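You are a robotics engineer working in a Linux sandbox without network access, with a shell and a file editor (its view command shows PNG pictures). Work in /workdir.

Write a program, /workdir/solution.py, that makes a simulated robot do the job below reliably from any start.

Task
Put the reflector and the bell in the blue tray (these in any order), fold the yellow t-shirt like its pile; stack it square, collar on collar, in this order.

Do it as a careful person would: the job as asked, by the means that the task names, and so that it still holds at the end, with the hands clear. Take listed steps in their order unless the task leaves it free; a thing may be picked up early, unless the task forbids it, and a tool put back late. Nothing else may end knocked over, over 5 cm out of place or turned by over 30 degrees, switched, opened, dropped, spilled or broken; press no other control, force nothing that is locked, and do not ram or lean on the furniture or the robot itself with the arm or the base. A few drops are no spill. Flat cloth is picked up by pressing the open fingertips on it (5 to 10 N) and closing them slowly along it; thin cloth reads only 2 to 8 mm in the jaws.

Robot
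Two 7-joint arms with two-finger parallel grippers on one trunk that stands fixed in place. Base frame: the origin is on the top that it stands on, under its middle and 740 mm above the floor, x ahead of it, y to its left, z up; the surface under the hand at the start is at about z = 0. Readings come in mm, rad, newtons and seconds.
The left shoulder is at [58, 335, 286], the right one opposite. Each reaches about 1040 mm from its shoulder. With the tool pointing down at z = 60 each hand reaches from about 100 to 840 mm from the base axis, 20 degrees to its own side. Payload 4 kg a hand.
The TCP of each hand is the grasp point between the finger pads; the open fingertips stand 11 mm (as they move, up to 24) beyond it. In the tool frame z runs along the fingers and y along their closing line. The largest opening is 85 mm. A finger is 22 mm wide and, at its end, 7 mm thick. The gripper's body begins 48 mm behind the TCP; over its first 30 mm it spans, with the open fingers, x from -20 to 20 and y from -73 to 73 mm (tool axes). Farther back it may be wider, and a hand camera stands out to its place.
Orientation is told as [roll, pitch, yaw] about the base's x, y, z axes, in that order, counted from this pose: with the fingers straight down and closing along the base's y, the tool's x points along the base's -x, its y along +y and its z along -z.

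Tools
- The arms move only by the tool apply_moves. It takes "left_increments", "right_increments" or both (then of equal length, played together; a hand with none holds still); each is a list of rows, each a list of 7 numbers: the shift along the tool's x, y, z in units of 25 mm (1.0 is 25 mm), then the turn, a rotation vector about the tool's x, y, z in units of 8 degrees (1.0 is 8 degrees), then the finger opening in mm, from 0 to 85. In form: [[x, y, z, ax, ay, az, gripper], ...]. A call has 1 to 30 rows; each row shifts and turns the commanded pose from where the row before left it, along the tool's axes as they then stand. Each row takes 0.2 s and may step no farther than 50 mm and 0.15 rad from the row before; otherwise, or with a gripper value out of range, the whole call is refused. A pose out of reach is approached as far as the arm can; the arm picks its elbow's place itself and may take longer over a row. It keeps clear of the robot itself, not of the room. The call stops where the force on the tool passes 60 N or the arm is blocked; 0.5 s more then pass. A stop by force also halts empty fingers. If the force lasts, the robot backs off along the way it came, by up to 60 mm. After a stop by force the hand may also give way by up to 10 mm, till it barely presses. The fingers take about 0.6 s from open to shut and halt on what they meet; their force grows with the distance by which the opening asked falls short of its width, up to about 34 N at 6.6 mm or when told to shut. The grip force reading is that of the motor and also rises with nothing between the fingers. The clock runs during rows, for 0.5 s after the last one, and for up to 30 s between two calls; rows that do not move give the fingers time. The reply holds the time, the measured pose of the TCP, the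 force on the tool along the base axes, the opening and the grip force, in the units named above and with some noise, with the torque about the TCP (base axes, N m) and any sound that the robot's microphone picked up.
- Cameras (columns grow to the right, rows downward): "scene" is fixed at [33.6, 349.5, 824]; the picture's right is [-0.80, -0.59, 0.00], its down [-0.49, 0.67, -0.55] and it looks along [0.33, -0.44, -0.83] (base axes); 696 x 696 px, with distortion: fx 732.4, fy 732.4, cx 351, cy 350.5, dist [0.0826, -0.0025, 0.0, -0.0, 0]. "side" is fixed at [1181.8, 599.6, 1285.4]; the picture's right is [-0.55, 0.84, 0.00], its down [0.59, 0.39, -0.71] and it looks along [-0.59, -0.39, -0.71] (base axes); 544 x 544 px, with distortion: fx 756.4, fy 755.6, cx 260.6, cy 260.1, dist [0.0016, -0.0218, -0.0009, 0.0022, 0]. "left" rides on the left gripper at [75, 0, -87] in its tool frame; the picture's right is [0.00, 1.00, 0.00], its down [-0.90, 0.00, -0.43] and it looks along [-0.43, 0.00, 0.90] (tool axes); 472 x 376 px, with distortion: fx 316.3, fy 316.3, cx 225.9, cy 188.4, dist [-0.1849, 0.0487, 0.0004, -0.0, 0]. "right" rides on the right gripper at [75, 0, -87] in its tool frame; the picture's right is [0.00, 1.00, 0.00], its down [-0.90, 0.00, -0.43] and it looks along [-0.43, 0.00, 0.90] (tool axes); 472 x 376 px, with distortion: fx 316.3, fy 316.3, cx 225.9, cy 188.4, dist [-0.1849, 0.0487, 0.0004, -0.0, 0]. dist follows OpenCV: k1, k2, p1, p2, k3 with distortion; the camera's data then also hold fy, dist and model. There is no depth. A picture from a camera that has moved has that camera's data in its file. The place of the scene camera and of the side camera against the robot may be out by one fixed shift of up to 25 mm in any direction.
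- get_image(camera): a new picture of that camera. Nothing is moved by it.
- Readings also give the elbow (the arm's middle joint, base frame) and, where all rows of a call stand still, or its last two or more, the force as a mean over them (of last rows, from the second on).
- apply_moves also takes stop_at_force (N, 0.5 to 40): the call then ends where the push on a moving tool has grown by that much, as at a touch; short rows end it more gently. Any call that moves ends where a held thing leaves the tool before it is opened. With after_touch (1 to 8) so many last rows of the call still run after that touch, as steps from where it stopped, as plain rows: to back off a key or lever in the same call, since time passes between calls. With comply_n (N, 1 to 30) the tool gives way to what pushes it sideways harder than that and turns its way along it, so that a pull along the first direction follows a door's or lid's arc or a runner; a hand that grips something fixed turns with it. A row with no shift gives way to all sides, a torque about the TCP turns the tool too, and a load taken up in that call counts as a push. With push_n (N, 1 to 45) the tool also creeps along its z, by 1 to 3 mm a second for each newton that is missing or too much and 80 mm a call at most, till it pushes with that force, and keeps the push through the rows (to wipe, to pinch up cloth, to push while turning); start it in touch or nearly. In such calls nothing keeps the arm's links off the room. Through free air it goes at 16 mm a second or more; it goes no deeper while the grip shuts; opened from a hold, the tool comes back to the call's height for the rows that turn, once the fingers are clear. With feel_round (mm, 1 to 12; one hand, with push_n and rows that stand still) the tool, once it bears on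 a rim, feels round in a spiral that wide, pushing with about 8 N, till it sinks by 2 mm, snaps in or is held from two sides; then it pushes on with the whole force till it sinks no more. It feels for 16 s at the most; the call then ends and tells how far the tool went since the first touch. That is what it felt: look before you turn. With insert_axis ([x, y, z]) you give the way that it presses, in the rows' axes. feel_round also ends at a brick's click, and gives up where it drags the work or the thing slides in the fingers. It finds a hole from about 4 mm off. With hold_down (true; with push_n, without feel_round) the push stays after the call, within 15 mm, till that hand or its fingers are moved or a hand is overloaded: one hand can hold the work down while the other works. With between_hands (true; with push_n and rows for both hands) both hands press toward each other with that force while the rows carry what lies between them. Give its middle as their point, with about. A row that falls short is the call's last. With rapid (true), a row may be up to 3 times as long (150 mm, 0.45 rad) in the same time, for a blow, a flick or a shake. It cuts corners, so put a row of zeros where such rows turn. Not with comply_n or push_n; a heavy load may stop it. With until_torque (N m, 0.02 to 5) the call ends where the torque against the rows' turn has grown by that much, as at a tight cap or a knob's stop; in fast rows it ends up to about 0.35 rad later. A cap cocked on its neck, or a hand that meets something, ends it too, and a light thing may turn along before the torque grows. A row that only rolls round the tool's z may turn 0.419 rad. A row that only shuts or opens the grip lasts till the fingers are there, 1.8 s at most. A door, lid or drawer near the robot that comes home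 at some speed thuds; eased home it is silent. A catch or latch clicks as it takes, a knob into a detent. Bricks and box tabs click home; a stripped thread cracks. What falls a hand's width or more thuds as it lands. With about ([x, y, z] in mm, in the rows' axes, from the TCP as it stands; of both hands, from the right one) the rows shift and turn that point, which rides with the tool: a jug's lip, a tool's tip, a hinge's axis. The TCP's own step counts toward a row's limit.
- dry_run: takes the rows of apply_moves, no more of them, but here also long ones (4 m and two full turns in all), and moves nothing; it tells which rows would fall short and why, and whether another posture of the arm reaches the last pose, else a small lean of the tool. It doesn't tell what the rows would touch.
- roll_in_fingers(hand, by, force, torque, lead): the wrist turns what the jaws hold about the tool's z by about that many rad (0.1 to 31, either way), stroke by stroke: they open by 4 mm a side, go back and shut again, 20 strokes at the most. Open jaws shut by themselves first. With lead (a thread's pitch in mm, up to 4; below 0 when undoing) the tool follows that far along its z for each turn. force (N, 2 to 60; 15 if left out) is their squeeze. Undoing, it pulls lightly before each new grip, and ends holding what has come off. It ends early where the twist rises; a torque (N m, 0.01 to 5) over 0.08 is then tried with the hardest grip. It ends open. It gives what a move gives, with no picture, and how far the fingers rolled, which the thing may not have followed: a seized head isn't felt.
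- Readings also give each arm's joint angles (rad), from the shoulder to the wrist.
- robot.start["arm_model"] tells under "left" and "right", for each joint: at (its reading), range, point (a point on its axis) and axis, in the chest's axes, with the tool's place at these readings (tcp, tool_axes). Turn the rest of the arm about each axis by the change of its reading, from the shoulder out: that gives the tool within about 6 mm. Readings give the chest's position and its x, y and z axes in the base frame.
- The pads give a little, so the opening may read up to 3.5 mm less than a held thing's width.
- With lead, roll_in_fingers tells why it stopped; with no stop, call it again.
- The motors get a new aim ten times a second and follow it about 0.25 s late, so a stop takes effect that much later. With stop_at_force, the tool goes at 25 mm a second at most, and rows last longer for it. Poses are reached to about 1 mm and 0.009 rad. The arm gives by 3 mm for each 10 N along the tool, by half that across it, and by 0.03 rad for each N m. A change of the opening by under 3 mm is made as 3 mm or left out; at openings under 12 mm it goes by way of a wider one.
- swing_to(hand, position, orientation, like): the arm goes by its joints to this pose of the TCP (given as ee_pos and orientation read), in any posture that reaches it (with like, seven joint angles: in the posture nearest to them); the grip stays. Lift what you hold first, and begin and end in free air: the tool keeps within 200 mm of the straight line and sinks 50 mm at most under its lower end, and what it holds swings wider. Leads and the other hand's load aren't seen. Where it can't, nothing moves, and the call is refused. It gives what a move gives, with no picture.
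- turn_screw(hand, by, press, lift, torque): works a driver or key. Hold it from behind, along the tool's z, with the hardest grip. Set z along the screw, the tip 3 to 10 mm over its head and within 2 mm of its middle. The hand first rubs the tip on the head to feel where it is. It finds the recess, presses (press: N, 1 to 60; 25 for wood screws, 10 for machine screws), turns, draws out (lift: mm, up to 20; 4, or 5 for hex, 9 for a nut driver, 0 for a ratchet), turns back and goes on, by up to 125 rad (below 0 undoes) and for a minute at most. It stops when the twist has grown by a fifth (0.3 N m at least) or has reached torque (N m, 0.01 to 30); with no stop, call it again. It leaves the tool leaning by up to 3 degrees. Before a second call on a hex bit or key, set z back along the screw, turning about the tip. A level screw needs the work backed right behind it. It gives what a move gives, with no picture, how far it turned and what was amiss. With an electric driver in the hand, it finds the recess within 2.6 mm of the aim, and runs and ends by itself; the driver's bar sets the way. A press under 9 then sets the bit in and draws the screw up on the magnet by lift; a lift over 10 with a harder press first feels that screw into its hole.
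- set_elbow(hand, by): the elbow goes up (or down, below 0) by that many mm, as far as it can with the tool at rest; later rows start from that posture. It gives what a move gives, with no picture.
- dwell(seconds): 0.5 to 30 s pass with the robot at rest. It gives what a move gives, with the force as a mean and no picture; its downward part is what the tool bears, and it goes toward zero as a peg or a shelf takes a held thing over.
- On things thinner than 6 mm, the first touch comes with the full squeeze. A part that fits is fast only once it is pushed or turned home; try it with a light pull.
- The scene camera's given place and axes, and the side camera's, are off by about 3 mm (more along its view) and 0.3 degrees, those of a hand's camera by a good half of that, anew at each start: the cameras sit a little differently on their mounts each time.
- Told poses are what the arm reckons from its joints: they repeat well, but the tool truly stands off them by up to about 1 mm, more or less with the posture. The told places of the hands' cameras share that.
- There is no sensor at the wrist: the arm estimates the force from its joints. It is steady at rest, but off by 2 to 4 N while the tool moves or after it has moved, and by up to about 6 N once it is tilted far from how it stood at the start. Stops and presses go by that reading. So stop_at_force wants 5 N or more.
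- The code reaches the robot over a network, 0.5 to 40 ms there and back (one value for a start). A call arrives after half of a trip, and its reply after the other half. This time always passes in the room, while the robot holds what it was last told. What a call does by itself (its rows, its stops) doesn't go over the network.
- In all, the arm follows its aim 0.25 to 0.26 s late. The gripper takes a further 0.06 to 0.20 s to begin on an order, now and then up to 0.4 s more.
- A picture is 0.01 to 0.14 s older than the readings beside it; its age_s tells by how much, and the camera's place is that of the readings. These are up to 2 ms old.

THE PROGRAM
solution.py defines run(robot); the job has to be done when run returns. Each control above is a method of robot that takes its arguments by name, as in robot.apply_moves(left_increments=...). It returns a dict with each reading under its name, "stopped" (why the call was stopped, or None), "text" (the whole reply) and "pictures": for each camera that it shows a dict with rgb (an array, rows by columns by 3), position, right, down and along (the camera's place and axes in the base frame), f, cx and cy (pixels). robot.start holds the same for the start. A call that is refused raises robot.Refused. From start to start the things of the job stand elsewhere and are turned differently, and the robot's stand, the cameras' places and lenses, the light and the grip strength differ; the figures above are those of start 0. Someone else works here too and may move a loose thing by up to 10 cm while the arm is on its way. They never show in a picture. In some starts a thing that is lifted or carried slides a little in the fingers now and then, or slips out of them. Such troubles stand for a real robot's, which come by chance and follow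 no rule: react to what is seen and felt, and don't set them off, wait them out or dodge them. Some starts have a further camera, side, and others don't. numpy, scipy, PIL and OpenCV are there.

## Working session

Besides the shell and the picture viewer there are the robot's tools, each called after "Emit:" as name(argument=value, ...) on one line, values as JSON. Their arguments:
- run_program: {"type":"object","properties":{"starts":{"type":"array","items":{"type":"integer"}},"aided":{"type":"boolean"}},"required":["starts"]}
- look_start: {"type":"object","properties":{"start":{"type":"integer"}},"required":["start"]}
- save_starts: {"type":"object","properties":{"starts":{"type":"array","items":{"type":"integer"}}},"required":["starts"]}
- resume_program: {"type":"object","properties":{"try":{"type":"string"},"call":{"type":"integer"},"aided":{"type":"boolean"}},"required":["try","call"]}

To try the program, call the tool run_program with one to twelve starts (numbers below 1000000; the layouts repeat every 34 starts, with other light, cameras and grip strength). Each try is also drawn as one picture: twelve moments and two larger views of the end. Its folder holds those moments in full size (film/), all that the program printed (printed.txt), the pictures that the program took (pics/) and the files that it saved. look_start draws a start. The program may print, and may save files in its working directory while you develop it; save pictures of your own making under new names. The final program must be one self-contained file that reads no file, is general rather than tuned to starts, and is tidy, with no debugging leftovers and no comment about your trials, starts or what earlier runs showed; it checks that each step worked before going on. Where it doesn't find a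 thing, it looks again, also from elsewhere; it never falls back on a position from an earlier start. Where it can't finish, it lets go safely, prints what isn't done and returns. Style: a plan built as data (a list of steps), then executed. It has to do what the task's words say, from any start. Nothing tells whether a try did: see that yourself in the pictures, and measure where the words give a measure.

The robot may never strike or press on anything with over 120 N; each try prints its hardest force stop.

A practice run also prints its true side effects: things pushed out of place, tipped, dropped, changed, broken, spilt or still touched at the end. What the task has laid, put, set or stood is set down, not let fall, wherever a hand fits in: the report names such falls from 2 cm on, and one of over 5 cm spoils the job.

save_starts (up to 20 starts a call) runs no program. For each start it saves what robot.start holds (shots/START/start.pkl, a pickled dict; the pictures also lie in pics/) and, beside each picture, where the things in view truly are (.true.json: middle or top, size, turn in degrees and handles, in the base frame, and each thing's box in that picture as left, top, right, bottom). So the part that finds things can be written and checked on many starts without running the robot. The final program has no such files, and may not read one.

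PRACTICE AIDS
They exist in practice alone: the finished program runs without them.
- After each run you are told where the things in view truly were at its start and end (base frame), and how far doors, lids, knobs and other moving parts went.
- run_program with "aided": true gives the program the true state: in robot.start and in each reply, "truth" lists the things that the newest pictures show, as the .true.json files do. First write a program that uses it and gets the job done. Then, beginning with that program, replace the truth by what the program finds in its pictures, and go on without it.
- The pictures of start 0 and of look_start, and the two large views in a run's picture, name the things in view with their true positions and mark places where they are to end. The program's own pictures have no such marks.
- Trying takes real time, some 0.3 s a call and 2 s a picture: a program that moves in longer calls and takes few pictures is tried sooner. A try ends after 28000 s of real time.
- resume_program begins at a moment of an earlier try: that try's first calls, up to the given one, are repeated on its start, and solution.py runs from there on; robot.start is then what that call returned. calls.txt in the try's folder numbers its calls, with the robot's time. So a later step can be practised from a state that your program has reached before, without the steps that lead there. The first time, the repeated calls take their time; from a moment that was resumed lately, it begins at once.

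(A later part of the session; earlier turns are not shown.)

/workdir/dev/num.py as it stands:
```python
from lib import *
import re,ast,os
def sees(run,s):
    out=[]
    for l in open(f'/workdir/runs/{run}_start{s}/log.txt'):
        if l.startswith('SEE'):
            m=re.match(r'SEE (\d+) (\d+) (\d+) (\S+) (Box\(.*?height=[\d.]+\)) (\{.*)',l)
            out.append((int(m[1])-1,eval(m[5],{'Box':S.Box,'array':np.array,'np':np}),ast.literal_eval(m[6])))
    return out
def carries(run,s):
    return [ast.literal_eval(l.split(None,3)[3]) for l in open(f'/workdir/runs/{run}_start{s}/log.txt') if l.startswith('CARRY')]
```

Emit:
run_program(starts=[285,298,272,280,279,304,326,317,308,323,328,312], aided=true)

```text
start 285: the program ran to its end; ended at 755 s after 324 calls; force stops 0; side effects: none; picture: runs/018_start285/film.png
truly, at the start (base frame, mm): reflector middle [309.0, 96.0, 12.0], turned -123.0 degrees; club tray top [215.0, -85.0, 4.0], turned 90.0 degrees; bell middle [368.0, -131.0, 18.0], turned 152.0 degrees; yellow t-shirt middle [359.0, 277.0, 32.0], its own corners (two of the hem, then the upper outer ends) [[444.0, 302.0, 2.0], [374.0, 276.0, 2.0], [296.0, 366.0, 1.0], [431.0, 214.0, 1.0]], the middle of its top edge [269.0, 284.0, 2.0], 21% lying open; blue tray middle [215.0, -85.0, 18.0], turned 90.0 degrees
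truly, at the end (base frame, mm): reflector middle [177.0, -84.0, 16.0], turned 0.0 degrees; club tray top [215.0, -85.0, 4.0], turned 90.0 degrees; bell middle [248.0, -82.0, 22.0], turned 167.0 degrees; yellow t-shirt middle [185.0, 517.0, 55.0], its own corners (two of the hem, then the upper outer ends) [[93.0, 472.0, 43.0], [150.0, 628.0, 64.0], [133.0, 504.0, 62.0], [149.0, 543.0, 46.0]], the middle of its top edge [64.0, 544.0, 43.0], 30% lying open
SETBACK put_in_tray the bell is not in the fingers
[2.9, 2.4] [2.9, 2.4] [2.9, 0.8] LOST [3.2, 1.6] [2.9, 2.4] [4.0, 3.5] [8.8, 8.8] | neck [-27. -33.] chest [-21. -18.] jut 25 [8.3, 7.7] | neck [-44. -17.] chest [-51. -10.] jut 24 SETBACK square_up the shirt is out of reach
| neck [-44. -17.] chest [-50.  -9.] jut 25 [9.6, 6.7] | neck [-38. -18.] chest [-34. -13.] jut 25 SETBACK square_up the shirt is out of reach
| neck [-37. -18.] chest [-33. -13.] jut 27 SETBACK square_up the shirt is out of reach
| neck [-38. -19.] chest [-33. -13.] jut 25 SETBACK square_up the shirt is out of reach
[9.1, 7.7] [2.4, 2.9] [0.0, 2.9] LOST [6.7, 3.2] [2.9, 3.2] [2.9, 7.2] [7.2, 1.9] [3.2, 3.2] [2.4, 2.9] [5.6, 2.4] [2.4, 1.9] [5.1, 3.2] [8.3, 8.0] | neck [-19.   4.] chest [-13.  -2.] jut 25 SETBACK square_up the shirt is out of reach
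| neck [-19.   4.] chest [-13.  -2.] jut 24 SETBACK square_up the shirt is out of reach
| neck [-19.   5.] chest [-12.  -2.] jut 24 SETBACK square_up the shirt is out of reach
| neck [-18.   4.] chest [-13.  -2.] jut 24 SETBACK square_up the shirt is out of reach
Stopped, as the shirt is out of reach. Not done: have the shirt lie square on its pile; check the things in the tray

start 298: the program ran to its end; ended at 736 s after 498 calls; force stops 0; side effects: none; picture: runs/018_start298/film.png
truly, at the start (base frame, mm): reflector middle [325.0, -129.0, 12.0], turned 116.0 degrees; club tray top [165.0, -135.0, 4.0], turned 90.0 degrees; bell middle [259.0, -271.0, 18.0], turned 70.0 degrees; yellow t-shirt middle [279.0, 207.0, 32.0], its own corners (two of the hem, then the upper outer ends) [[361.0, 238.0, 2.0], [294.0, 207.0, 2.0], [208.0, 290.0, 1.0], [356.0, 150.0, 1.0]], the middle of its top edge [188.0, 206.0, 2.0], 21% lying open; blue tray middle [165.0, -135.0, 18.0], turned 90.0 degrees
truly, at the end (base frame, mm): reflector middle [128.0, -136.0, 16.0], turned -180.0 degrees; club tray top [165.0, -135.0, 4.0], turned 90.0 degrees; bell middle [210.0, -134.0, 22.0], turned 0.0 degrees; yellow t-shirt middle [71.0, 535.0, 65.0], its own corners (two of the hem, then the upper outer ends) [[105.0, 553.0, 43.0], [96.0, 627.0, 38.0], [67.0, 514.0, 53.0], [80.0, 534.0, 55.0]], the middle of its top edge [51.0, 525.0, 43.0], 17% lying open
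[2.7, 2.3] [3.0, 1.9] SETBACK fold_side the move ended early: out of reach
[3.0, 1.1] [5.7, 2.3] [8.0, 2.7] [7.2, 8.4] SETBACK stack apply_moves was refused: row 1 steps farther than a row can; nothing moved
SETBACK stack the shirt is not in sight
SETBACK stack the shirt is not in sight
SETBACK stack the shirt is not in sight
SETBACK spread_shirt the shirt is not in sight
SETBACK spread_shirt the shirt is not in sight
SETBACK spread_shirt the shirt is not in sight
SETBACK spread_shirt the shirt is not in sight
Stopped, as the shirt is not in sight. Not done: spread the shirt out, front down; fold the shirt's left side in; fold the shirt's right side in; fold the shirt in half; stack the shirt on its pile; have the shirt lie square on its pile; check the things in the tray

start 272: the program ran to its end; ended at 756 s after 328 calls; force stops 0; side effects: club tray was pushed out of place; bell was let fall 3 cm into its place; picture: runs/018_start272/film.png
truly, at the start (base frame, mm): reflector middle [486.0, -156.0, 12.0], turned 15.0 degrees; club tray top [343.0, -188.0, 4.0], turned -16.0 degrees; bell middle [414.0, -30.0, 18.0], turned 163.0 degrees; yellow t-shirt middle [275.0, 180.0, 32.0], its own corners (two of the hem, then the upper outer ends) [[363.0, 180.0, 2.0], [289.0, 175.0, 2.0], [238.0, 282.0, 1.0], [326.0, 99.0, 1.0]], the middle of its top edge [190.0, 211.0, 2.0], 21% lying open; blue tray middle [343.0, -188.0, 18.0], turned -16.0 degrees; folded yellow t-shirt middle [262.0, 476.0, 31.0], turned 63.0 degrees; folded yellow t-shirt middle [269.0, 478.0, 10.0], turned 60.0 degrees
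truly, at the end (base frame, mm): reflector middle [330.0, -191.0, 16.0], turned 70.0 degrees; club tray top [314.0, -233.0, 4.0], turned -20.0 degrees; bell middle [299.0, -116.0, 20.0], turned -87.0 degrees; yellow t-shirt middle [279.0, 467.0, 57.0], its own corners (two of the hem, then the upper outer ends) [[164.0, 450.0, 56.0], [262.0, 544.0, 49.0], [247.0, 487.0, 61.0], [198.0, 485.0, 48.0]], the middle of its top edge [179.0, 528.0, 43.0], 29% lying open; blue tray middle [314.0, -233.0, 18.0], turned -20.0 degrees; folded yellow t-shirt middle [264.0, 475.0, 31.0], turned 63.0 degrees; folded yellow t-shirt middle [270.0, 477.0, 10.0], turned 61.0 degrees
[2.8, 2.4] [2.4, 2.8] [3.6, 2.4] [2.4, 2.8] [4.4, 2.8] [6.4, 10.0] | neck [-13.  26.] chest [-11.  -1.] jut 17 [8.0, 8.0] | neck [-10.  15.] chest [-16.  11.] jut 21 [8.0, 8.0] | neck [-12.   9.] chest [-19.   4.] jut 26 SETBACK square_up the shirt does not lie square on the pile
[8.4, 8.8] [2.8, 2.4] [2.4, 2.8] [2.4, 0.0] LOST [2.8, 6.0] [3.2, 3.2] [2.4, 3.2] [2.0, 2.0] [3.2, 6.8] [2.4, 2.4] [2.8, 2.4] [2.4, 6.0] [3.6, 3.6] [8.8, 8.8] | neck [-20.  -5.] chest [-10. -10.] jut 30 [9.2, 7.6] | neck [-20.  -8.] chest [-18.   2.] jut 13 [10.4, 8.4] | neck [-21.  -5.] chest [-14.  -6.] jut 18 SETBACK square_up the shirt does not lie square on the pile
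Stopped, as the shirt does not lie square on the pile. Not done: have the shirt lie square on its pile; check the things in the tray

start 280: the program ran to its end; ended at 818 s after 346 calls; force stops 0; side effects: none; picture: runs/018_start280/film.png
truly, at the start (base frame, mm): reflector middle [236.0, -61.0, 12.0], turned 111.0 degrees; club tray top [341.0, -317.0, 4.0], turned -93.0 degrees; bell middle [432.0, -192.0, 18.0], turned -145.0 degrees; yellow t-shirt middle [395.0, 74.0, 32.0], its own corners (two of the hem, then the upper outer ends) [[480.0, 99.0, 2.0], [410.0, 74.0, 2.0], [331.0, 163.0, 1.0], [467.0, 11.0, 1.0]], the middle of its top edge [305.0, 81.0, 2.0], 21% lying open; blue tray middle [341.0, -317.0, 18.0], turned -93.0 degrees
truly, at the end (base frame, mm): reflector middle [300.0, -315.0, 16.0], turned 176.0 degrees; club tray top [341.0, -317.0, 4.0], turned -93.0 degrees; bell middle [371.0, -320.0, 22.0], turned -179.0 degrees; yellow t-shirt middle [266.0, 379.0, 53.0], its own corners (two of the hem, then the upper outer ends) [[179.0, 355.0, 44.0], [273.0, 501.0, 48.0], [232.0, 464.0, 63.0], [176.0, 334.0, 7.0]], the middle of its top edge [148.0, 427.0, 43.0], 31% lying open; blue tray middle [341.0, -317.0, 18.0], turned -93.0 degrees; folded yellow t-shirt middle [261.0, 418.0, 31.0], turned 58.0 degrees; folded yellow t-shirt middle [270.0, 417.0, 10.0], turned 57.0 degrees
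[2.8, 4.8] [2.8, 3.6] [4.4, 3.2] [2.4, 2.8] [2.4, 3.6] [8.8, 7.2] | neck [-24. -52.] chest [-12. -15.] jut 18 [8.4, 6.8] | neck [-12. -14.] chest [-11. -10.] jut 34 [11.2, 6.4] | neck [-15.   1.] chest [-15.  -1.] jut 42 SETBACK square_up the shirt does not lie square on the pile
[10.8, 6.4] [2.0, 6.0] [0.0, 2.8] LOST [4.4, 2.0] [2.0, 4.0] [2.4, 2.0] [2.4, 2.4] [0.4, 2.4] LOST [4.4, 2.8] [3.6, 4.8] [4.8, 2.0] [4.8, 4.0] [8.4, 2.8] [6.4, 8.8] | neck [-10.  -2.] chest [ -6. -45.] jut 23 [6.8, 10.8] | neck [-13.  16.] chest [-14.   1.] jut 37 [6.4, 8.8] | neck [-16.   9.] chest [-17.   3.] jut 43 SETBACK square_up the shirt does not lie square on the pile
Stopped, as the shirt does not lie square on the pile. Not done: have the shirt lie square on its pile; check the things in the tray

start 279: the program ran to its end; ended at 759 s after 342 calls; force stops 0; side effects: none; picture: runs/018_start279/film.png
truly, at the start (base frame, mm): reflector middle [412.0, -313.0, 12.0], turned -20.0 degrees; club tray top [435.0, -78.0, 4.0], turned 170.0 degrees; bell middle [457.0, -230.0, 18.0], turned -41.0 degrees; yellow t-shirt middle [387.0, 198.0, 32.0], its own corners (two of the hem, then the upper outer ends) [[474.0, 215.0, 2.0], [402.0, 196.0, 2.0], [332.0, 292.0, 1.0], [453.0, 129.0, 1.0]], the middle of its top edge [298.0, 212.0, 2.0], 21% lying open; blue tray middle [435.0, -78.0, 18.0], turned 170.0 degrees
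truly, at the end (base frame, mm): reflector middle [425.0, -81.0, 16.0], turned -105.0 degrees; club tray top [419.0, -117.0, 4.0], turned 166.0 degrees; bell middle [413.0, -143.0, 22.0], turned -87.0 degrees; yellow t-shirt middle [390.0, 528.0, 50.0], its own corners (two of the hem, then the upper outer ends) [[350.0, 570.0, 47.0], [376.0, 584.0, 42.0], [424.0, 637.0, 1.0], [332.0, 540.0, 51.0]], the middle of its top edge [296.0, 598.0, 43.0], 30% lying open; folded yellow t-shirt middle [342.0, 498.0, 31.0], turned 65.0 degrees; folded yellow t-shirt middle [347.0, 501.0, 10.0], turned 63.0 degrees; blue tray middle [419.0, -117.0, 18.0], turned 166.0 degrees
[4.1, 5.1] [2.0, 2.4] [4.4, 2.0] [2.7, 2.7] [6.5, 8.2] [9.9, 7.5] | neck [  1. -33.] chest [ 5. -6.] jut 26 [9.5, 8.5] | neck [-5. -9.] chest [-8. -3.] jut 29 [8.5, 7.5] | neck [-11. -10.] chest [-13.  -9.] jut 23 SETBACK square_up the shirt does not lie square on the pile
[8.2, 8.5] [2.0, 3.7] [6.1, 4.4] [0.0, 3.1] LOST [4.8, 4.1] [4.1, 4.8] [7.5, 4.4] [4.1, 5.1] [2.4, 3.7] [3.1, 3.7] [4.8, 2.4] [4.4, 2.4] [7.1, 2.0] [6.5, 8.8] | neck [ 5. 49.] chest [ 7. 38.] jut 19 [6.5, 8.5] | neck [ 2. 14.] chest [-3. 10.] jut 55 [6.5, 8.8] | neck [-22.  17.] chest [-16.  -2.] jut 61 SETBACK square_up the shirt does not lie square on the pile
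Stopped, as the shirt does not lie square on the pile. Not done: have the shirt lie square on its pile; check the things in the tray

start 304: the program ran to its end; ended at 850 s after 346 calls; force stops 0; side effects: none; picture: runs/018_start304/film.png
truly, at the start (base frame, mm): reflector middle [380.0, -439.0, 12.0], turned 178.0 degrees; club tray top [215.0, -485.0, 4.0], turned 90.0 degrees; bell middle [382.0, -571.0, 18.0], turned -122.0 degrees; yellow t-shirt middle [255.0, -143.0, 32.0], its own corners (two of the hem, then the upper outer ends) [[343.0, -135.0, 2.0], [270.0, -147.0, 2.0], [210.0, -44.0, 1.0], [314.0, -219.0, 1.0]], the middle of its top edge [168.0, -120.0, 2.0], 21% lying open; blue tray middle [215.0, -485.0, 18.0], turned 90.0 degrees
truly, at the end (base frame, mm): reflector middle [178.0, -485.0, 16.0], turned 180.0 degrees; club tray top [215.0, -485.0, 4.0], turned 90.0 degrees; bell middle [246.0, -485.0, 22.0], turned -178.0 degrees; yellow t-shirt middle [317.0, 193.0, 52.0], its own corners (two of the hem, then the upper outer ends) [[205.0, 114.0, 32.0], [242.0, 295.0, 53.0], [264.0, 179.0, 59.0], [275.0, 197.0, 52.0]], the middle of its top edge [207.0, 203.0, 44.0], 29% lying open; folded yellow t-shirt middle [325.0, 208.0, 31.0], turned 87.0 degrees; folded yellow t-shirt middle [326.0, 219.0, 10.0], turned 84.0 degrees
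[4.5, 2.5] [2.5, 2.8] [4.0, 2.0] [1.5, 5.2] [7.5, 3.2] [8.0, 7.2] | neck [ -1. -23.] chest [  5. -10.] jut 27 [7.5, 7.5] | neck [-12. -17.] chest [-13.  -8.] jut 24 [8.5, 6.5] | neck [-15.  -6.] chest [-18.  -3.] jut 21 SETBACK square_up the shirt does not lie square on the pile
[7.5, 6.8] [6.0, 3.5] [3.5, 3.2] SETBACK spread_shirt the move ended early: out of reach
[3.5, 4.5] [3.5, 3.2] [3.2, 4.8] [4.8, 2.5] [2.8, 4.8] [3.5, 2.5] [4.5, 2.5] [2.0, 4.0] [4.5, 3.5] [8.0, 8.0] | neck [-19. -19.] chest [-14. -16.] jut 38 [8.5, 8.5] | neck [-19.  -1.] chest [-21.  -4.] jut 21 [8.0, 8.5] | neck [-19.  -5.] chest [-22.   4.] jut 28 SETBACK square_up the shirt does not lie square on the pile
Stopped, as the shirt does not lie square on the pile. Not done: have the shirt lie square on its pile; check the things in the tray

start 326: the program ran to its end; ended at 762 s after 317 calls; force stops 0; side effects: none; picture: runs/018_start326/film.png
truly, at the start (base frame, mm): reflector middle [321.0, -139.0, 12.0], turned -86.0 degrees; club tray top [165.0, -135.0, 4.0], turned 90.0 degrees; bell middle [336.0, -285.0, 18.0], turned 7.0 degrees; yellow t-shirt middle [278.0, 177.0, 32.0], its own corners (two of the hem, then the upper outer ends) [[363.0, 153.0, 2.0], [290.0, 168.0, 2.0], [271.0, 286.0, 1.0], [305.0, 85.0, 1.0]], the middle of its top edge [205.0, 230.0, 2.0], 21% lying open; blue tray middle [165.0, -135.0, 18.0], turned 90.0 degrees
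truly, at the end (base frame, mm): reflector middle [127.0, -147.0, 16.0], turned 2.0 degrees; club tray top [166.0, -148.0, 4.0], turned 93.0 degrees; bell middle [212.0, -145.0, 22.0], turned -3.0 degrees; yellow t-shirt middle [280.0, 98.0, 9.0], its own corners (two of the hem, then the upper outer ends) [[55.0, 56.0, 16.0], [82.0, 108.0, 12.0], [369.0, 116.0, 10.0], [408.0, 85.0, 13.0]], the middle of its top edge [467.0, 96.0, -19.0], 48% lying open
SETBACK put_in_tray the bell is not in the fingers
[2.5, 2.8] [2.5, 2.8] [1.9, 2.5] [3.1, 5.3] [2.8, 4.0] [8.7, 9.6] | neck [-17. -35.] chest [-12. -14.] jut 26 [9.3, 8.4] | neck [-16.   1.] chest [-20.  -8.] jut 20 [9.9, 8.7] | neck [-16.   5.] chest [-27.   6.] jut 20 SETBACK square_up the shirt does not lie square on the pile
[9.6, 8.1] [6.5, 7.8] [2.8, 8.1] [3.1, 8.1] [3.1, 3.7] [2.5, 1.9] [5.9, 2.8] SETBACK spread_shirt there is no free way for the arms
[6.5, 1.9] [5.3, 2.5] [3.7, 2.5] [3.7, 5.9] [3.7, 3.1] SETBACK fold_half there is no free way for the arms
SETBACK fold_half there is no free way for the arms
SETBACK fold_half the move ended early: out of reach
SETBACK fold_half the move ended early: out of reach
Stopped, as the move ended early: out of reach. Not done: fold the shirt in half; stack the shirt on its pile; have the shirt lie square on its pile; check the things in the tray

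start 317: the program ran to its end; ended at 375 s after 142 calls; force stops 0; side effects: none; picture: runs/018_start317/film.png
truly, at the start (base frame, mm): reflector middle [711.0, -310.0, 12.0], turned -25.0 degrees; club tray top [680.0, -453.0, 4.0], turned 34.0 degrees; bell middle [789.0, -356.0, 18.0], turned 86.0 degrees; yellow t-shirt middle [463.0, -279.0, 32.0], its own corners (two of the hem, then the upper outer ends) [[539.0, -234.0, 2.0], [478.0, -276.0, 2.0], [380.0, -209.0, 1.0], [549.0, -323.0, 1.0]], the middle of its top edge [375.0, -296.0, 2.0], 21% lying open; folded yellow t-shirt middle [251.0, -72.0, 31.0], turned 136.0 degrees; folded yellow t-shirt middle [245.0, -65.0, 10.0], turned 133.0 degrees; blue tray middle [680.0, -453.0, 18.0], turned 34.0 degrees
truly, at the end (base frame, mm): reflector middle [660.0, -422.0, 16.0], turned 34.0 degrees; club tray top [680.0, -453.0, 4.0], turned 35.0 degrees; bell middle [699.0, -476.0, 22.0], turned 99.0 degrees; yellow t-shirt middle [366.0, -355.0, 6.0], its own corners (two of the hem, then the upper outer ends) [[186.0, -558.0, 2.0], [139.0, -272.0, 2.0], [394.0, -179.0, 1.0], [519.0, -497.0, 4.0]], the middle of its top edge [554.0, -304.0, 2.0], 88% lying open; blue tray middle [680.0, -453.0, 18.0], turned 35.0 degrees
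[2.9, 4.9] [1.7, 2.0] SETBACK spread_shirt there is no free way for the arms
[2.3, 2.3] [2.0, 4.1] SETBACK spread_shirt there is no free way for the arms
[4.9, 2.9] [4.3, 1.2] [0.0, 2.3] LOST SETBACK spread_shirt there is no free way for the arms
[6.1, 0.0] LOST [4.1, 1.7] [4.3, 4.1] SETBACK spread_shirt there is no free way for the arms
Stopped, as there is no free way for the arms. Not done: spread the shirt out, front down; fold the shirt's left side in; fold the shirt's right side in; fold the shirt in half; stack the shirt on its pile; have the shirt lie square on its pile; check the things in the tray

start 308: the program ran to its end; ended at 713 s after 306 calls; force stops 0; side effects: club tray was pushed out of place; picture: runs/018_start308/film.png
truly, at the start (base frame, mm): reflector middle [368.0, -68.0, 12.0], turned 177.0 degrees; club tray top [165.0, -185.0, 4.0], turned 90.0 degrees; bell middle [204.0, -316.0, 18.0], turned -159.0 degrees; yellow t-shirt middle [258.0, 105.0, 32.0], its own corners (two of the hem, then the upper outer ends) [[346.0, 108.0, 2.0], [272.0, 100.0, 2.0], [218.0, 206.0, 1.0], [312.0, 26.0, 1.0]], the middle of its top edge [172.0, 133.0, 2.0], 21% lying open; blue tray middle [165.0, -185.0, 18.0], turned 90.0 degrees
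truly, at the end (base frame, mm): reflector middle [57.0, 170.0, 16.0], turned 90.0 degrees; club tray top [14.0, 175.0, 4.0], turned 0.0 degrees; bell middle [49.0, 119.0, 22.0], turned 26.0 degrees; yellow t-shirt middle [200.0, 522.0, 53.0], its own corners (two of the hem, then the upper outer ends) [[115.0, 467.0, 57.0], [74.0, 622.0, 50.0], [169.0, 510.0, 56.0], [125.0, 482.0, 52.0]], the middle of its top edge [100.0, 550.0, 48.0], 28% lying open
[4.8, 2.6] [2.6, 1.9] [3.2, 1.9] [3.8, 2.6] [3.8, 3.5] [8.0, 9.0] | neck [ 6. -2.] chest [10.  0.] jut 29 [9.0, 8.3] | neck [-18. -10.] chest [-13.  -4.] jut 34 [9.3, 8.0] | neck [-17.   9.] chest [-14.   4.] jut 28 SETBACK square_up the shirt does not lie square on the pile
[8.3, 7.0] [2.6, 2.6] [7.0, 3.2] [33.6, 4.5] LOST [6.7, 7.0] [6.1, 4.8] [4.5, 0.0] LOST [4.8, 1.9] [2.6, 2.6] [4.5, 5.1] [8.3, 9.9] | neck [-24. -50.] chest [-10. -28.] jut 31 [9.9, 8.3] | neck [-22. -24.] chest [-16. -12.] jut 29 [9.6, 8.3] | neck [-24. -15.] chest [-20.  -3.] jut 39 SETBACK square_up the shirt does not lie square on the pile
Stopped, as the shirt does not lie square on the pile. Not done: have the shirt lie square on its pile; check the things in the tray

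start 323: the program ran to its end; ended at 897 s after 378 calls; force stops 0; side effects: none; picture: runs/018_start323/film.png
truly, at the start (base frame, mm): reflector middle [493.0, -18.0, 12.0], turned 17.0 degrees; club tray top [265.0, -135.0, 4.0], turned 90.0 degrees; bell middle [484.0, 93.0, 18.0], turned 120.0 degrees; yellow t-shirt middle [335.0, 258.0, 32.0], its own corners (two of the hem, then the upper outer ends) [[412.0, 301.0, 2.0], [350.0, 261.0, 2.0], [253.0, 330.0, 1.0], [419.0, 213.0, 1.0]], the middle of its top edge [246.0, 244.0, 2.0], 21% lying open; blue tray middle [265.0, -135.0, 18.0], turned 90.0 degrees; folded yellow t-shirt middle [349.0, 478.0, 31.0], turned 58.0 degrees; folded yellow t-shirt middle [356.0, 480.0, 10.0], turned 56.0 degrees
truly, at the end (base frame, mm): reflector middle [226.0, -135.0, 16.0], turned 0.0 degrees; club tray top [265.0, -135.0, 4.0], turned 90.0 degrees; bell middle [297.0, -136.0, 22.0], turned -176.0 degrees; yellow t-shirt middle [365.0, 482.0, 55.0], its own corners (two of the hem, then the upper outer ends) [[275.0, 482.0, 55.0], [313.0, 552.0, 50.0], [315.0, 459.0, 67.0], [302.0, 497.0, 47.0]], the middle of its top edge [271.0, 542.0, 43.0], 27% lying open; folded yellow t-shirt middle [356.0, 480.0, 31.0], turned 62.0 degrees; folded yellow t-shirt middle [357.0, 479.0, 10.0], turned 56.0 degrees; blue tray middle [265.0, -135.0, 18.0], turned 90.0 degrees
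[2.8, 2.4] [2.0, 2.4] [2.8, 2.0] [3.2, 2.4] [3.6, 2.8] [8.4, 8.4] | neck [13. -1.] chest [11. -3.] jut 20 [7.2, 7.6] | neck [4. 5.] chest [-8.  1.] jut 20 [8.4, 7.6] | neck [-6. -6.] chest [-12.  -1.] jut 17 SETBACK square_up the shirt does not lie square on the pile
[8.0, 6.8] [5.2, 3.2] LOST [2.8, 8.4] [2.4, 6.0] [3.2, 2.8] [2.4, 2.0] [1.6, 2.0] [4.0, 2.4] [1.6, 2.4] [3.2, 6.0] [2.0, 2.4] SETBACK spread_shirt the shirt does not lie flat
[1.6, 2.8] SETBACK spread_shirt there is no free way for the arms
[2.4, 1.2] LOST [2.4, 1.6] [1.6, 2.4] [3.2, 2.0] [3.2, 2.0] [2.8, 3.6] [8.8, 8.4] | neck [ 3. -2.] chest [1. 4.] jut 19 [8.0, 8.0] | neck [-4.  5.] chest [-15.   1.] jut 21 [8.0, 8.4] | neck [ -8. -12.] chest [-16.  -1.] jut 12 The job is done.

start 328: the program ran to its end; ended at 573 s after 338 calls; force stops 0; side effects: club tee on the floor; picture: runs/018_start328/film.png
truly, at the start (base frame, mm): reflector middle [280.0, -264.0, 12.0], turned 57.0 degrees; club tray top [325.0, -130.0, 4.0], turned -96.0 degrees; bell middle [470.0, -128.0, 18.0], turned 7.0 degrees; yellow t-shirt middle [339.0, 267.0, 32.0], its own corners (two of the hem, then the upper outer ends) [[428.0, 266.0, 2.0], [354.0, 262.0, 2.0], [304.0, 370.0, 1.0], [390.0, 186.0, 1.0]], the middle of its top edge [255.0, 299.0, 2.0], 22% lying open; blue tray middle [325.0, -130.0, 18.0], turned -96.0 degrees
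truly, at the end (base frame, mm): reflector middle [287.0, -127.0, 16.0], turned -6.0 degrees; club tray top [325.0, -130.0, 4.0], turned -96.0 degrees; bell middle [368.0, -138.0, 22.0], turned -6.0 degrees; yellow t-shirt middle [622.0, 493.0, -724.0], its own corners (two of the hem, then the upper outer ends) [[498.0, 496.0, -707.0], [557.0, 372.0, -738.0], [520.0, 484.0, -717.0], [833.0, 545.0, -738.0]], the middle of its top edge [674.0, 649.0, -737.0], 44% lying open; blue tray middle [325.0, -130.0, 18.0], turned -96.0 degrees
[2.3, 2.8] [2.3, 2.3] [6.9, 3.2] [2.8, 2.1] [3.7, 4.4] [8.5, 9.2] | neck [2. 1.] chest [2. 3.] jut 18 [8.7, 8.1] | neck [-5. -2.] chest [-8. -3.] jut 21 [8.5, 8.7] | neck [-12.  -5.] chest [-18.  -0.] jut 20 SETBACK square_up the shirt does not lie square on the pile
[8.7, 8.5] [6.9, 5.5] LOST [8.1, 7.1] SETBACK spread_shirt the move ended early: out of reach
SETBACK spread_shirt the shirt is not in sight
SETBACK spread_shirt the shirt is not in sight
SETBACK spread_shirt the shirt is not in sight
Stopped, as the shirt is not in sight. Not done: spread the shirt out, front down; fold the shirt's left side in; fold the shirt's right side in; fold the shirt in half; stack the shirt on its pile; have the shirt lie square on its pile; check the things in the tray

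start 312: the program ran to its end; ended at 851 s after 297 calls; force stops 0; side effects: none; picture: runs/018_start312/film.png
truly, at the start (base frame, mm): reflector middle [233.0, -556.0, 12.0], turned -167.0 degrees; club tray top [215.0, -685.0, 4.0], turned 90.0 degrees; bell middle [370.0, -765.0, 18.0], turned 150.0 degrees; yellow t-shirt middle [295.0, -372.0, 32.0], its own corners (two of the hem, then the upper outer ends) [[380.0, -348.0, 2.0], [310.0, -373.0, 2.0], [233.0, -282.0, 1.0], [366.0, -436.0, 1.0]], the middle of its top edge [205.0, -364.0, 2.0], 21% lying open; blue tray middle [215.0, -685.0, 18.0], turned 90.0 degrees; folded yellow t-shirt middle [275.0, 44.0, 31.0], turned 110.0 degrees; folded yellow t-shirt middle [273.0, 50.0, 10.0], turned 107.0 degrees
truly, at the end (base frame, mm): reflector middle [180.0, -685.0, 16.0], turned -179.0 degrees; club tray top [216.0, -686.0, 4.0], turned 91.0 degrees; bell middle [247.0, -684.0, 22.0], turned 172.0 degrees; yellow t-shirt middle [269.0, -327.0, 12.0], its own corners (two of the hem, then the upper outer ends) [[171.0, -535.0, 6.0], [423.0, -505.0, 2.0], [354.0, -262.0, 9.0], [176.0, -213.0, 22.0]], the middle of its top edge [228.0, -294.0, 2.0], 58% lying open
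SETBACK put_in_tray the bell is not in the fingers
[2.7, 2.4] [2.7, 2.4] SETBACK spread_shirt there is no free way for the arms
[2.4, 2.4] [3.2, 1.5] [2.7, 1.5] [3.6, 2.0] [3.2, 3.6] [2.0, 4.4] [2.0, 2.0] [2.7, 2.0] [4.1, 2.0] [3.2, 1.5] SETBACK spread_shirt there is no free way for the arms
[2.4, 2.7] [2.4, 3.2] [2.7, 1.5] [6.5, 1.5] [6.5, 3.6] [3.2, 2.4] [3.2, 5.3] [5.6, 8.0] [2.4, 2.7] [5.6, 2.7] [7.7, 4.8] SETBACK spread_shirt the shirt does not lie flat
[3.2, 2.0] [2.4, 2.4] [6.0, 7.7] [6.5, 2.4] SETBACK spread_shirt there is no free way for the arms
Stopped, as there is no free way for the arms. Not done: spread the shirt out, front down; fold the shirt's left side in; fold the shirt's right side in; fold the shirt in half; stack the shirt on its pile; have the shirt lie square on its pile; check the things in the tray
```

```bash
cd /workdir; cat dev/final.py; cat dev/stages.py; cat dev/own.py; grep -h "HANG\|INSPECT" runs/018_start323/log.txt | cut -c1-420
```

```text
# final.py TRY[:k]... : last top view, in the true pile's frame
from lib import *
import os
def pile_truth(V,s):
    T=([pickle.load(open('/workdir/dev/piles.pkl','rb')).get(int(s)%34)]+[v.truth['folded yellow t-shirt'] for v in V if 'folded yellow t-shirt' in v.truth])[-1]
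    return S.Box(np.array(T['centre'][:2]),np.radians(T['yaw']+90),229.,189.,42.)
def crop(v,p,z,W,R=175):
    g=np.linspace(-R,R,W); P=np.dstack([p.point(-g[:,None]+0*g[None],-g[None]+0*g[:,None]),np.full((W,W),z)])
    im=cv2.remap(v.rgb,v.pixels(P).astype(np.float32),None,cv2.INTER_CUBIC)
    to=lambda xy:np.round((R-p.local(xy)[...,::-1])*W/(2*R)).astype(np.int32)
    return im,to
if __name__=='__main__':
    ims=[]; W=int(os.environ.get('W',380))
    for a in sys.argv[1:]:
        a,_,k=a.partition(':'); run,s=a.split('_start'); V=views(run,s); p=pile_truth(V,s)
        top=[i for i,v in enumerate(V) if -S.unit(np.r_[p.middle,50]-v.position)[2]>.8]; k=int(k) if k else top[-1]; v=V[k]; T=v.truth['yellow t-shirt']
        im,to=crop(v,p,58.,W); cv2.polylines(im,[to(p.corners())],True,(0,255,0),1)
        for c in T['corners']: cv2.circle(im,tuple(map(int,to(np.array(c)))),3,(255,0,0),-1)
        text(im,f"{run}_{s} top {T['top_z']:.0f} z {T['centre'][2]:.0f}",s=.5); ims.append(im)
        print(a,'centre',p.local(T['centre']).round(),'neck',p.local(T['neck']).round(),'corners',p.local(np.array(T['corners'])).round().astype(int).tolist(),'top',T['top_z'],T['lies_open'])
    show(ims,int(os.environ.get('C',4)),W,W)
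# usage: stages.py RUN starts...  rectified picture of every SEE, and the last view
from lib import *
import os,ast,re
run=sys.argv[1]; W=int(os.environ.get('W',280)); N=int(os.environ.get('N',7)); ims=[]
for s in sys.argv[2:]:
    V=views(run,s); L=[l.split() for l in open(f'/workdir/runs/{run}_start{s}/log.txt') if l.startswith('SEE')]
    idx=[int(l[1])-1 for l in L][1:]+[len(V)-1]; row=[]
    for k in idx[:N]:
        v=V[k]; T=v.truth['yellow t-shirt']; c=np.array(T['centre'][:2]); z=T['centre'][2]
        R=290 if T['lies_open']>.4 or z<8 else 170
        sh=S.Sheet.around(c,R,2*R/W); im=v.top(sh,z if z<30 else 60)[0].copy(); text(im,f'{s} v{k}',s=.5); row.append(im)
    ims+=row+[np.zeros((W,W,3),np.uint8)]*(N-len(row))
show(ims,N,W,W)
from lib import *
from final import pile_truth
from num import *
for a in sys.argv[1:]:
    run,s=a.split('_start'); V=views(run,s); p=pile_truth(V,s); E=sees(run,s); k,fr,T0=E[-1]; T=V[-1].truth['yellow t-shirt']
    def f(b,P,o=(0,0),m=(1,1)): P=np.array(P,float).reshape(-1,3); return np.column_stack([(b.local(P)-o)*m,P[:,2]]).round().astype(int).tolist()
    c=carries(run,s)[-1]; mid=fr.local((np.array(c['left'][:2])+c['right'][:2])/2)
    print(s,'packet',f(fr,T0['own_corners'],mid+(94,0),(1,-1)),'neck',f(fr,T0['neck'],mid+(94,0),(1,-1)))
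    print('    pile  ',f(p,T['own_corners']),'neck',f(p,T['neck']),'hands',[p.local(q[6:8]).round().tolist() for q in c.values()],[q[10:12] for q in c.values()])
HANG 94 2 {'neck': [456.0, 153.0, 39.0], 'own_corners': [[492.0, 115.0, 133.0], [492.0, 188.0, 115.0], [436.0, 113.0, 128.0], [474.0, 183.0, 155.0]], 'top_z': 290.0, 'left': [468.27, 203.03, 266.62, 4.45, -0.07, -0.25], 'right': [438.49, 95.78, 267.85, -2.13, -0.38, 0.38]}
HANG 99 4 {'neck': [243.0, 545.0, 58.0], 'own_corners': [[281.0, 491.0, 151.0], [303.0, 560.0, 135.0], [229.0, 508.0, 146.0], [284.0, 560.0, 175.0]], 'top_z': 309.0, 'left': [286.76, 579.34, 287.42, 4.18, -0.13, -0.23], 'right': [229.24, 484.61, 288.13, -2.48, -0.32, 0.75]}
HANG 101 6 {'neck': [221.0, 560.0, 5.0], 'own_corners': [[258.0, 504.0, 97.0], [280.0, 574.0, 80.0], [205.0, 522.0, 91.0], [261.0, 574.0, 120.0]], 'top_z': 254.0, 'left': [262.62, 594.2, 232.23, 4.18, -0.13, -0.23], 'right': [205.64, 498.63, 233.75, -2.48, -0.32, 0.75]}
HANG 103 9 {'neck': [244.0, 548.0, 34.0], 'own_corners': [[323.0, 471.0, 43.0], [351.0, 551.0, 46.0], [291.0, 463.0, 62.0], [379.0, 515.0, 60.0]], 'top_z': 83.0, 'left': [455.87, 479.21, 56.22, 4.25, -0.58, 0.02], 'right': [398.16, 384.46, 56.62, -2.47, -0.33, 0.75]}
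INSPECT 28 [13. -1.] [11. -3.] 20 {'neck': [244.0, 547.0, 32.0], 'own_corners': [[323.0, 471.0, 43.0], [350.0, 551.0, 45.0], [289.0, 464.0, 59.0], [377.0, 516.0, 61.0]], 'top_z': 82.0}
HANG 114 2 {'neck': [305.0, 492.0, 96.0], 'own_corners': [[326.0, 462.0, 149.0], [351.0, 533.0, 155.0], [289.0, 472.0, 169.0], [355.0, 510.0, 176.0]], 'top_z': 336.0, 'left': [350.18, 542.2, 308.94, 4.18, -0.14, -0.23], 'right': [292.63, 446.24, 309.11, -2.18, 0.07, 0.57]}
HANG 119 4 {'neck': [243.0, 531.0, 76.0], 'own_corners': [[261.0, 499.0, 128.0], [291.0, 569.0, 134.0], [226.0, 508.0, 151.0], [294.0, 546.0, 154.0]], 'top_z': 315.0, 'left': [296.04, 573.66, 288.91, 4.17, -0.14, -0.22], 'right': [236.46, 477.71, 288.77, -2.26, -0.12, 0.71]}
HANG 121 6 {'neck': [229.0, 539.0, 21.0], 'own_corners': [[242.0, 508.0, 74.0], [273.0, 579.0, 79.0], [207.0, 519.0, 95.0], [275.0, 556.0, 99.0]], 'top_z': 260.0, 'left': [271.3, 588.33, 233.52, 4.17, -0.14, -0.22], 'right': [212.36, 492.21, 234.37, -2.26, -0.12, 0.71]}
HANG 123 9 {'neck': [252.0, 541.0, 43.0], 'own_corners': [[290.0, 480.0, 53.0], [343.0, 551.0, 44.0], [290.0, 468.0, 67.0], [341.0, 521.0, 47.0]], 'top_z': 82.0, 'left': [462.81, 472.09, 56.26, 4.24, -0.58, 0.03], 'right': [404.39, 375.64, 56.99, -2.26, -0.12, 0.71]}
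INSPECT 30 [4. 5.] [-8.  1.] 20 {'neck': [252.0, 541.0, 43.0], 'own_corners': [[290.0, 481.0, 53.0], [343.0, 552.0, 43.0], [290.0, 468.0, 67.0], [341.0, 521.0, 47.0]], 'top_z': 76.0}
HANG 134 2 {'neck': [297.0, 505.0, 102.0], 'own_corners': [[309.0, 465.0, 138.0], [353.0, 566.0, 154.0], [294.0, 475.0, 164.0], [335.0, 491.0, 153.0]], 'top_z': 333.0, 'left': [357.34, 535.08, 308.79, 4.18, -0.2, -0.33], 'right': [298.08, 440.05, 308.32, -2.28, -0.4, 0.75]}
HANG 139 4 {'neck': [236.0, 544.0, 81.0], 'own_corners': [[248.0, 505.0, 117.0], [291.0, 608.0, 134.0], [233.0, 517.0, 142.0], [272.0, 531.0, 132.0]], 'top_z': 312.0, 'left': [294.38, 576.03, 289.01, 4.16, -0.21, -0.33], 'right': [233.85, 481.67, 288.31, -2.29, -0.4, 0.76]}
HANG 141 6 {'neck': [215.0, 558.0, 25.0], 'own_corners': [[226.0, 519.0, 62.0], [269.0, 623.0, 79.0], [211.0, 531.0, 87.0], [250.0, 544.0, 77.0]], 'top_z': 258.0, 'left': [269.78, 590.73, 234.31, 4.16, -0.21, -0.33], 'right': [208.55, 497.67, 233.31, -2.29, -0.4, 0.76]}
HANG 143 9 {'neck': [258.0, 543.0, 43.0], 'own_corners': [[278.0, 490.0, 51.0], [373.0, 588.0, 45.0], [288.0, 484.0, 63.0], [304.0, 515.0, 47.0]], 'top_z': 78.0, 'left': [460.23, 472.14, 56.01, 4.26, -0.64, -0.09], 'right': [399.95, 378.37, 56.68, -2.24, -0.2, 0.62]}
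INSPECT 32 [-6. -6.] [-12.  -1.] 17 {'neck': [258.0, 543.0, 43.0], 'own_corners': [[278.0, 490.0, 51.0], [372.0, 588.0, 45.0], [288.0, 484.0, 63.0], [304.0, 515.0, 47.0]], 'top_z': 75.0}
HANG 155 2 {'neck': [305.0, 493.0, 111.0], 'own_corners': [[311.0, 468.0, 128.0], [367.0, 555.0, 156.0], [300.0, 470.0, 169.0], [328.0, 484.0, 153.0]], 'top_z': 332.0, 'left': [355.67, 536.95, 308.59, 4.15, -0.21, -0.33], 'right': [295.83, 443.72, 308.96, -2.3, -0.39, 0.76]}
HANG 160 4 {'neck': [239.0, 210.0, 47.0], 'own_corners': [[257.0, 165.0, 61.0], [272.0, 278.0, 96.0], [251.0, 179.0, 100.0], [266.0, 190.0, 84.0]], 'top_z': 268.0, 'left': [277.12, 247.2, 246.63, 4.56, -0.58, -0.27], 'right': [247.73, 139.82, 246.91, -1.89, -0.14, 0.45]}
HANG 162 6 {'neck': [207.0, 212.0, 2.0], 'own_corners': [[234.0, 170.0, 5.0], [243.0, 285.0, 40.0], [227.0, 186.0, 44.0], [240.0, 194.0, 27.0]], 'top_z': 212.0, 'left': [249.79, 254.29, 190.95, 4.56, -0.58, -0.27], 'right': [221.36, 147.41, 190.8, -1.88, -0.14, 0.45]}
HANG 164 9 {'neck': [263.0, 198.0, 2.0], 'own_corners': [[272.0, 159.0, 13.0], [337.0, 273.0, 5.0], [305.0, 161.0, 18.0], [294.0, 177.0, 10.0]], 'top_z': 35.0, 'left': [467.34, 196.65, 13.73, 4.56, -0.59, -0.27], 'right': [438.27, 89.3, 14.63, -1.94, -0.37, 0.53]}
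HANG 313 2 {'neck': [466.0, 134.0, 53.0], 'own_corners': [[472.0, 95.0, 95.0], [503.0, 167.0, 118.0], [443.0, 99.0, 165.0], [485.0, 114.0, 118.0]], 'top_z': 287.0, 'left': [485.33, 190.1, 263.34, 4.41, -0.08, -0.25], 'right': [450.48, 83.54, 264.04, -2.17, -0.36, 0.39]}
HANG 318 4 {'neck': [238.0, 546.0, 75.0], 'own_corners': [[269.0, 493.0, 119.0], [295.0, 555.0, 140.0], [228.0, 499.0, 185.0], [282.0, 504.0, 139.0]], 'top_z': 311.0, 'left': [289.42, 578.92, 285.85, 4.23, -0.13, -0.24], 'right': [236.5, 480.52, 285.86, -2.43, -0.08, 0.64]}
HANG 320 6 {'neck': [214.0, 559.0, 20.0], 'own_corners': [[244.0, 505.0, 64.0], [271.0, 568.0, 86.0], [204.0, 512.0, 129.0], [258.0, 517.0, 84.0]], 'top_z': 256.0, 'left': [265.58, 591.83, 231.25, 4.23, -0.13, -0.23], 'right': [212.0, 493.52, 231.26, -2.43, -0.08, 0.64]}
HANG 322 9 {'neck': [257.0, 537.0, 43.0], 'own_corners': [[300.0, 467.0, 57.0], [345.0, 532.0, 49.0], [331.0, 435.0, 68.0], [309.0, 483.0, 48.0]], 'top_z': 82.0, 'left': [461.44, 486.47, 55.59, 4.29, -0.59, -0.0], 'right': [407.87, 388.16, 56.8, -2.43, -0.09, 0.64]}
INSPECT 59 [ 3. -2.] [1. 4.] 19 {'neck': [257.0, 537.0, 43.0], 'own_corners': [[299.0, 467.0, 56.0], [343.0, 532.0, 49.0], [329.0, 436.0, 68.0], [309.0, 483.0, 47.0]], 'top_z': 83.0}
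HANG 333 2 {'neck': [300.0, 504.0, 112.0], 'own_corners': [[298.0, 474.0, 159.0], [346.0, 537.0, 153.0], [274.0, 479.0, 208.0], [322.0, 480.0, 167.0]], 'top_z': 337.0, 'left': [352.11, 543.53, 306.09, 4.23, -0.12, -0.23], 'right': [298.25, 447.05, 304.48, -2.13, 0.04, 0.58]}
HANG 338 4 {'neck': [239.0, 533.0, 94.0], 'own_corners': [[237.0, 504.0, 141.0], [284.0, 569.0, 133.0], [214.0, 509.0, 189.0], [261.0, 512.0, 148.0]], 'top_z': 317.0, 'left': [290.69, 577.75, 286.52, 4.25, -0.12, -0.23], 'right': [240.2, 478.08, 285.89, -2.18, -0.18, 0.7]}
HANG 340 6 {'neck': [213.0, 547.0, 38.0], 'own_corners': [[211.0, 517.0, 85.0], [258.0, 583.0, 77.0], [188.0, 522.0, 133.0], [235.0, 525.0, 93.0]], 'top_z': 262.0, 'left': [265.13, 589.13, 230.93, 4.25, -0.12, -0.23], 'right': [214.66, 491.1, 230.42, -2.18, -0.18, 0.7]}
HANG 342 9 {'neck': [268.0, 535.0, 43.0], 'own_corners': [[290.0, 477.0, 50.0], [328.0, 548.0, 52.0], [324.0, 450.0, 66.0], [312.0, 489.0, 51.0]], 'top_z': 84.0, 'left': [465.1, 491.67, 56.26, 4.32, -0.58, -0.01], 'right': [414.06, 391.31, 56.03, -2.18, -0.18, 0.7]}
INSPECT 61 [-4.  5.] [-15.   1.] 21 {'neck': [268.0, 535.0, 43.0], 'own_corners': [[289.0, 477.0, 50.0], [327.0, 549.0, 51.0], [322.0, 450.0, 66.0], [311.0, 489.0, 51.0]], 'top_z': 77.0}
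HANG 353 2 {'neck': [300.0, 514.0, 120.0], 'own_corners': [[290.0, 471.0, 150.0], [336.0, 532.0, 148.0], [283.0, 472.0, 207.0], [321.0, 481.0, 164.0]], 'top_z': 332.0, 'left': [353.89, 546.46, 304.88, 4.25, -0.11, -0.23], 'right': [303.4, 445.61, 306.34, -2.18, -0.18, 0.7]}
HANG 358 4 {'neck': [219.0, 560.0, 103.0], 'own_corners': [[211.0, 514.0, 131.0], [258.0, 576.0, 129.0], [207.0, 514.0, 188.0], [243.0, 525.0, 143.0]], 'top_z': 312.0, 'left': [285.1, 583.83, 285.0, 4.24, -0.12, -0.23], 'right': [232.6, 483.74, 285.93, -2.19, -0.17, 0.7]}
HANG 360 6 {'neck': [197.0, 571.0, 47.0], 'own_corners': [[189.0, 526.0, 76.0], [237.0, 588.0, 74.0], [184.0, 527.0, 133.0], [221.0, 537.0, 88.0]], 'top_z': 258.0, 'left': [260.27, 597.42, 230.81, 4.24, -0.12, -0.23], 'right': [207.9, 496.74, 231.43, -2.19, -0.17, 0.7]}
HANG 362 9 {'neck': [271.0, 542.0, 43.0], 'own_corners': [[276.0, 482.0, 56.0], [314.0, 552.0, 51.0], [317.0, 458.0, 67.0], [302.0, 498.0, 48.0]], 'top_z': 82.0, 'left': [457.06, 494.6, 56.42, 4.3, -0.58, -0.01], 'right': [404.96, 394.59, 55.47, -2.19, -0.18, 0.71]}
INSPECT 63 [ -8. -12.] [-16.  -1.] 12 {'neck': [271.0, 542.0, 43.0], 'own_corners': [[275.0, 482.0, 55.0], [313.0, 552.0, 50.0], [315.0, 459.0, 67.0], [302.0, 497.0, 47.0]], 'top_z': 76.0}
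```

```bash
cd /workdir/dev; export OMP_NUM_THREADS=1; A=""; for s in 285 272 280 279 304 326 308 323 328; do k=$(grep -m1 INSPECT ../runs/018_start$s/log.txt | cut -d' ' -f2); A="$A 018_start$s:$((k-1))"; done; C=3 W=420 python3 final.py $A
```

```text
018_start285 centre [-28.  -3.] neck [ 78. -29.] corners [[69, 89], [-108, 79], [-121, -85], [74, -94]] top 85.0 0.27
018_start272 centre [-24.  -4.] neck [107.  24.] corners [[80, 100], [-113, 66], [-106, -98], [113, -63]] top 84.0 0.3
018_start280 centre [-38.  -2.] neck [ 87. -40.] corners [[85, 80], [-119, 88], [-123, -93], [86, -96]] top 95.0 0.3
018_start279 centre [-24. -15.] neck [118. -40.] corners [[118, 46], [-116, 74], [-123, -78], [96, -113]] top 90.0 0.3
018_start304 centre [-6. -4.] neck [118. -21.] corners [[113, 67], [-92, 85], [-110, -87], [115, -88]] top 82.0 0.31
018_start326 centre [-27. -15.] neck [ 93. -37.] corners [[93, 64], [-99, 89], [-130, -92], [100, -92]] top 80.0 0.29
018_start308 centre [-19.  -8.] neck [122.  -4.] corners [[97, -100], [111, 85], [-107, 87], [-129, -88]] top 79.0 0.33
018_start323 centre [-13.   0.] neck [130.  -7.] corners [[144, 45], [-91, 95], [-113, -73], [122, -86]] top 82.0 0.28
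018_start328 centre [-22.  -7.] neck [115.   1.] corners [[122, 55], [-102, 87], [-113, -86], [108, -86]] top 84.0 0.28
```

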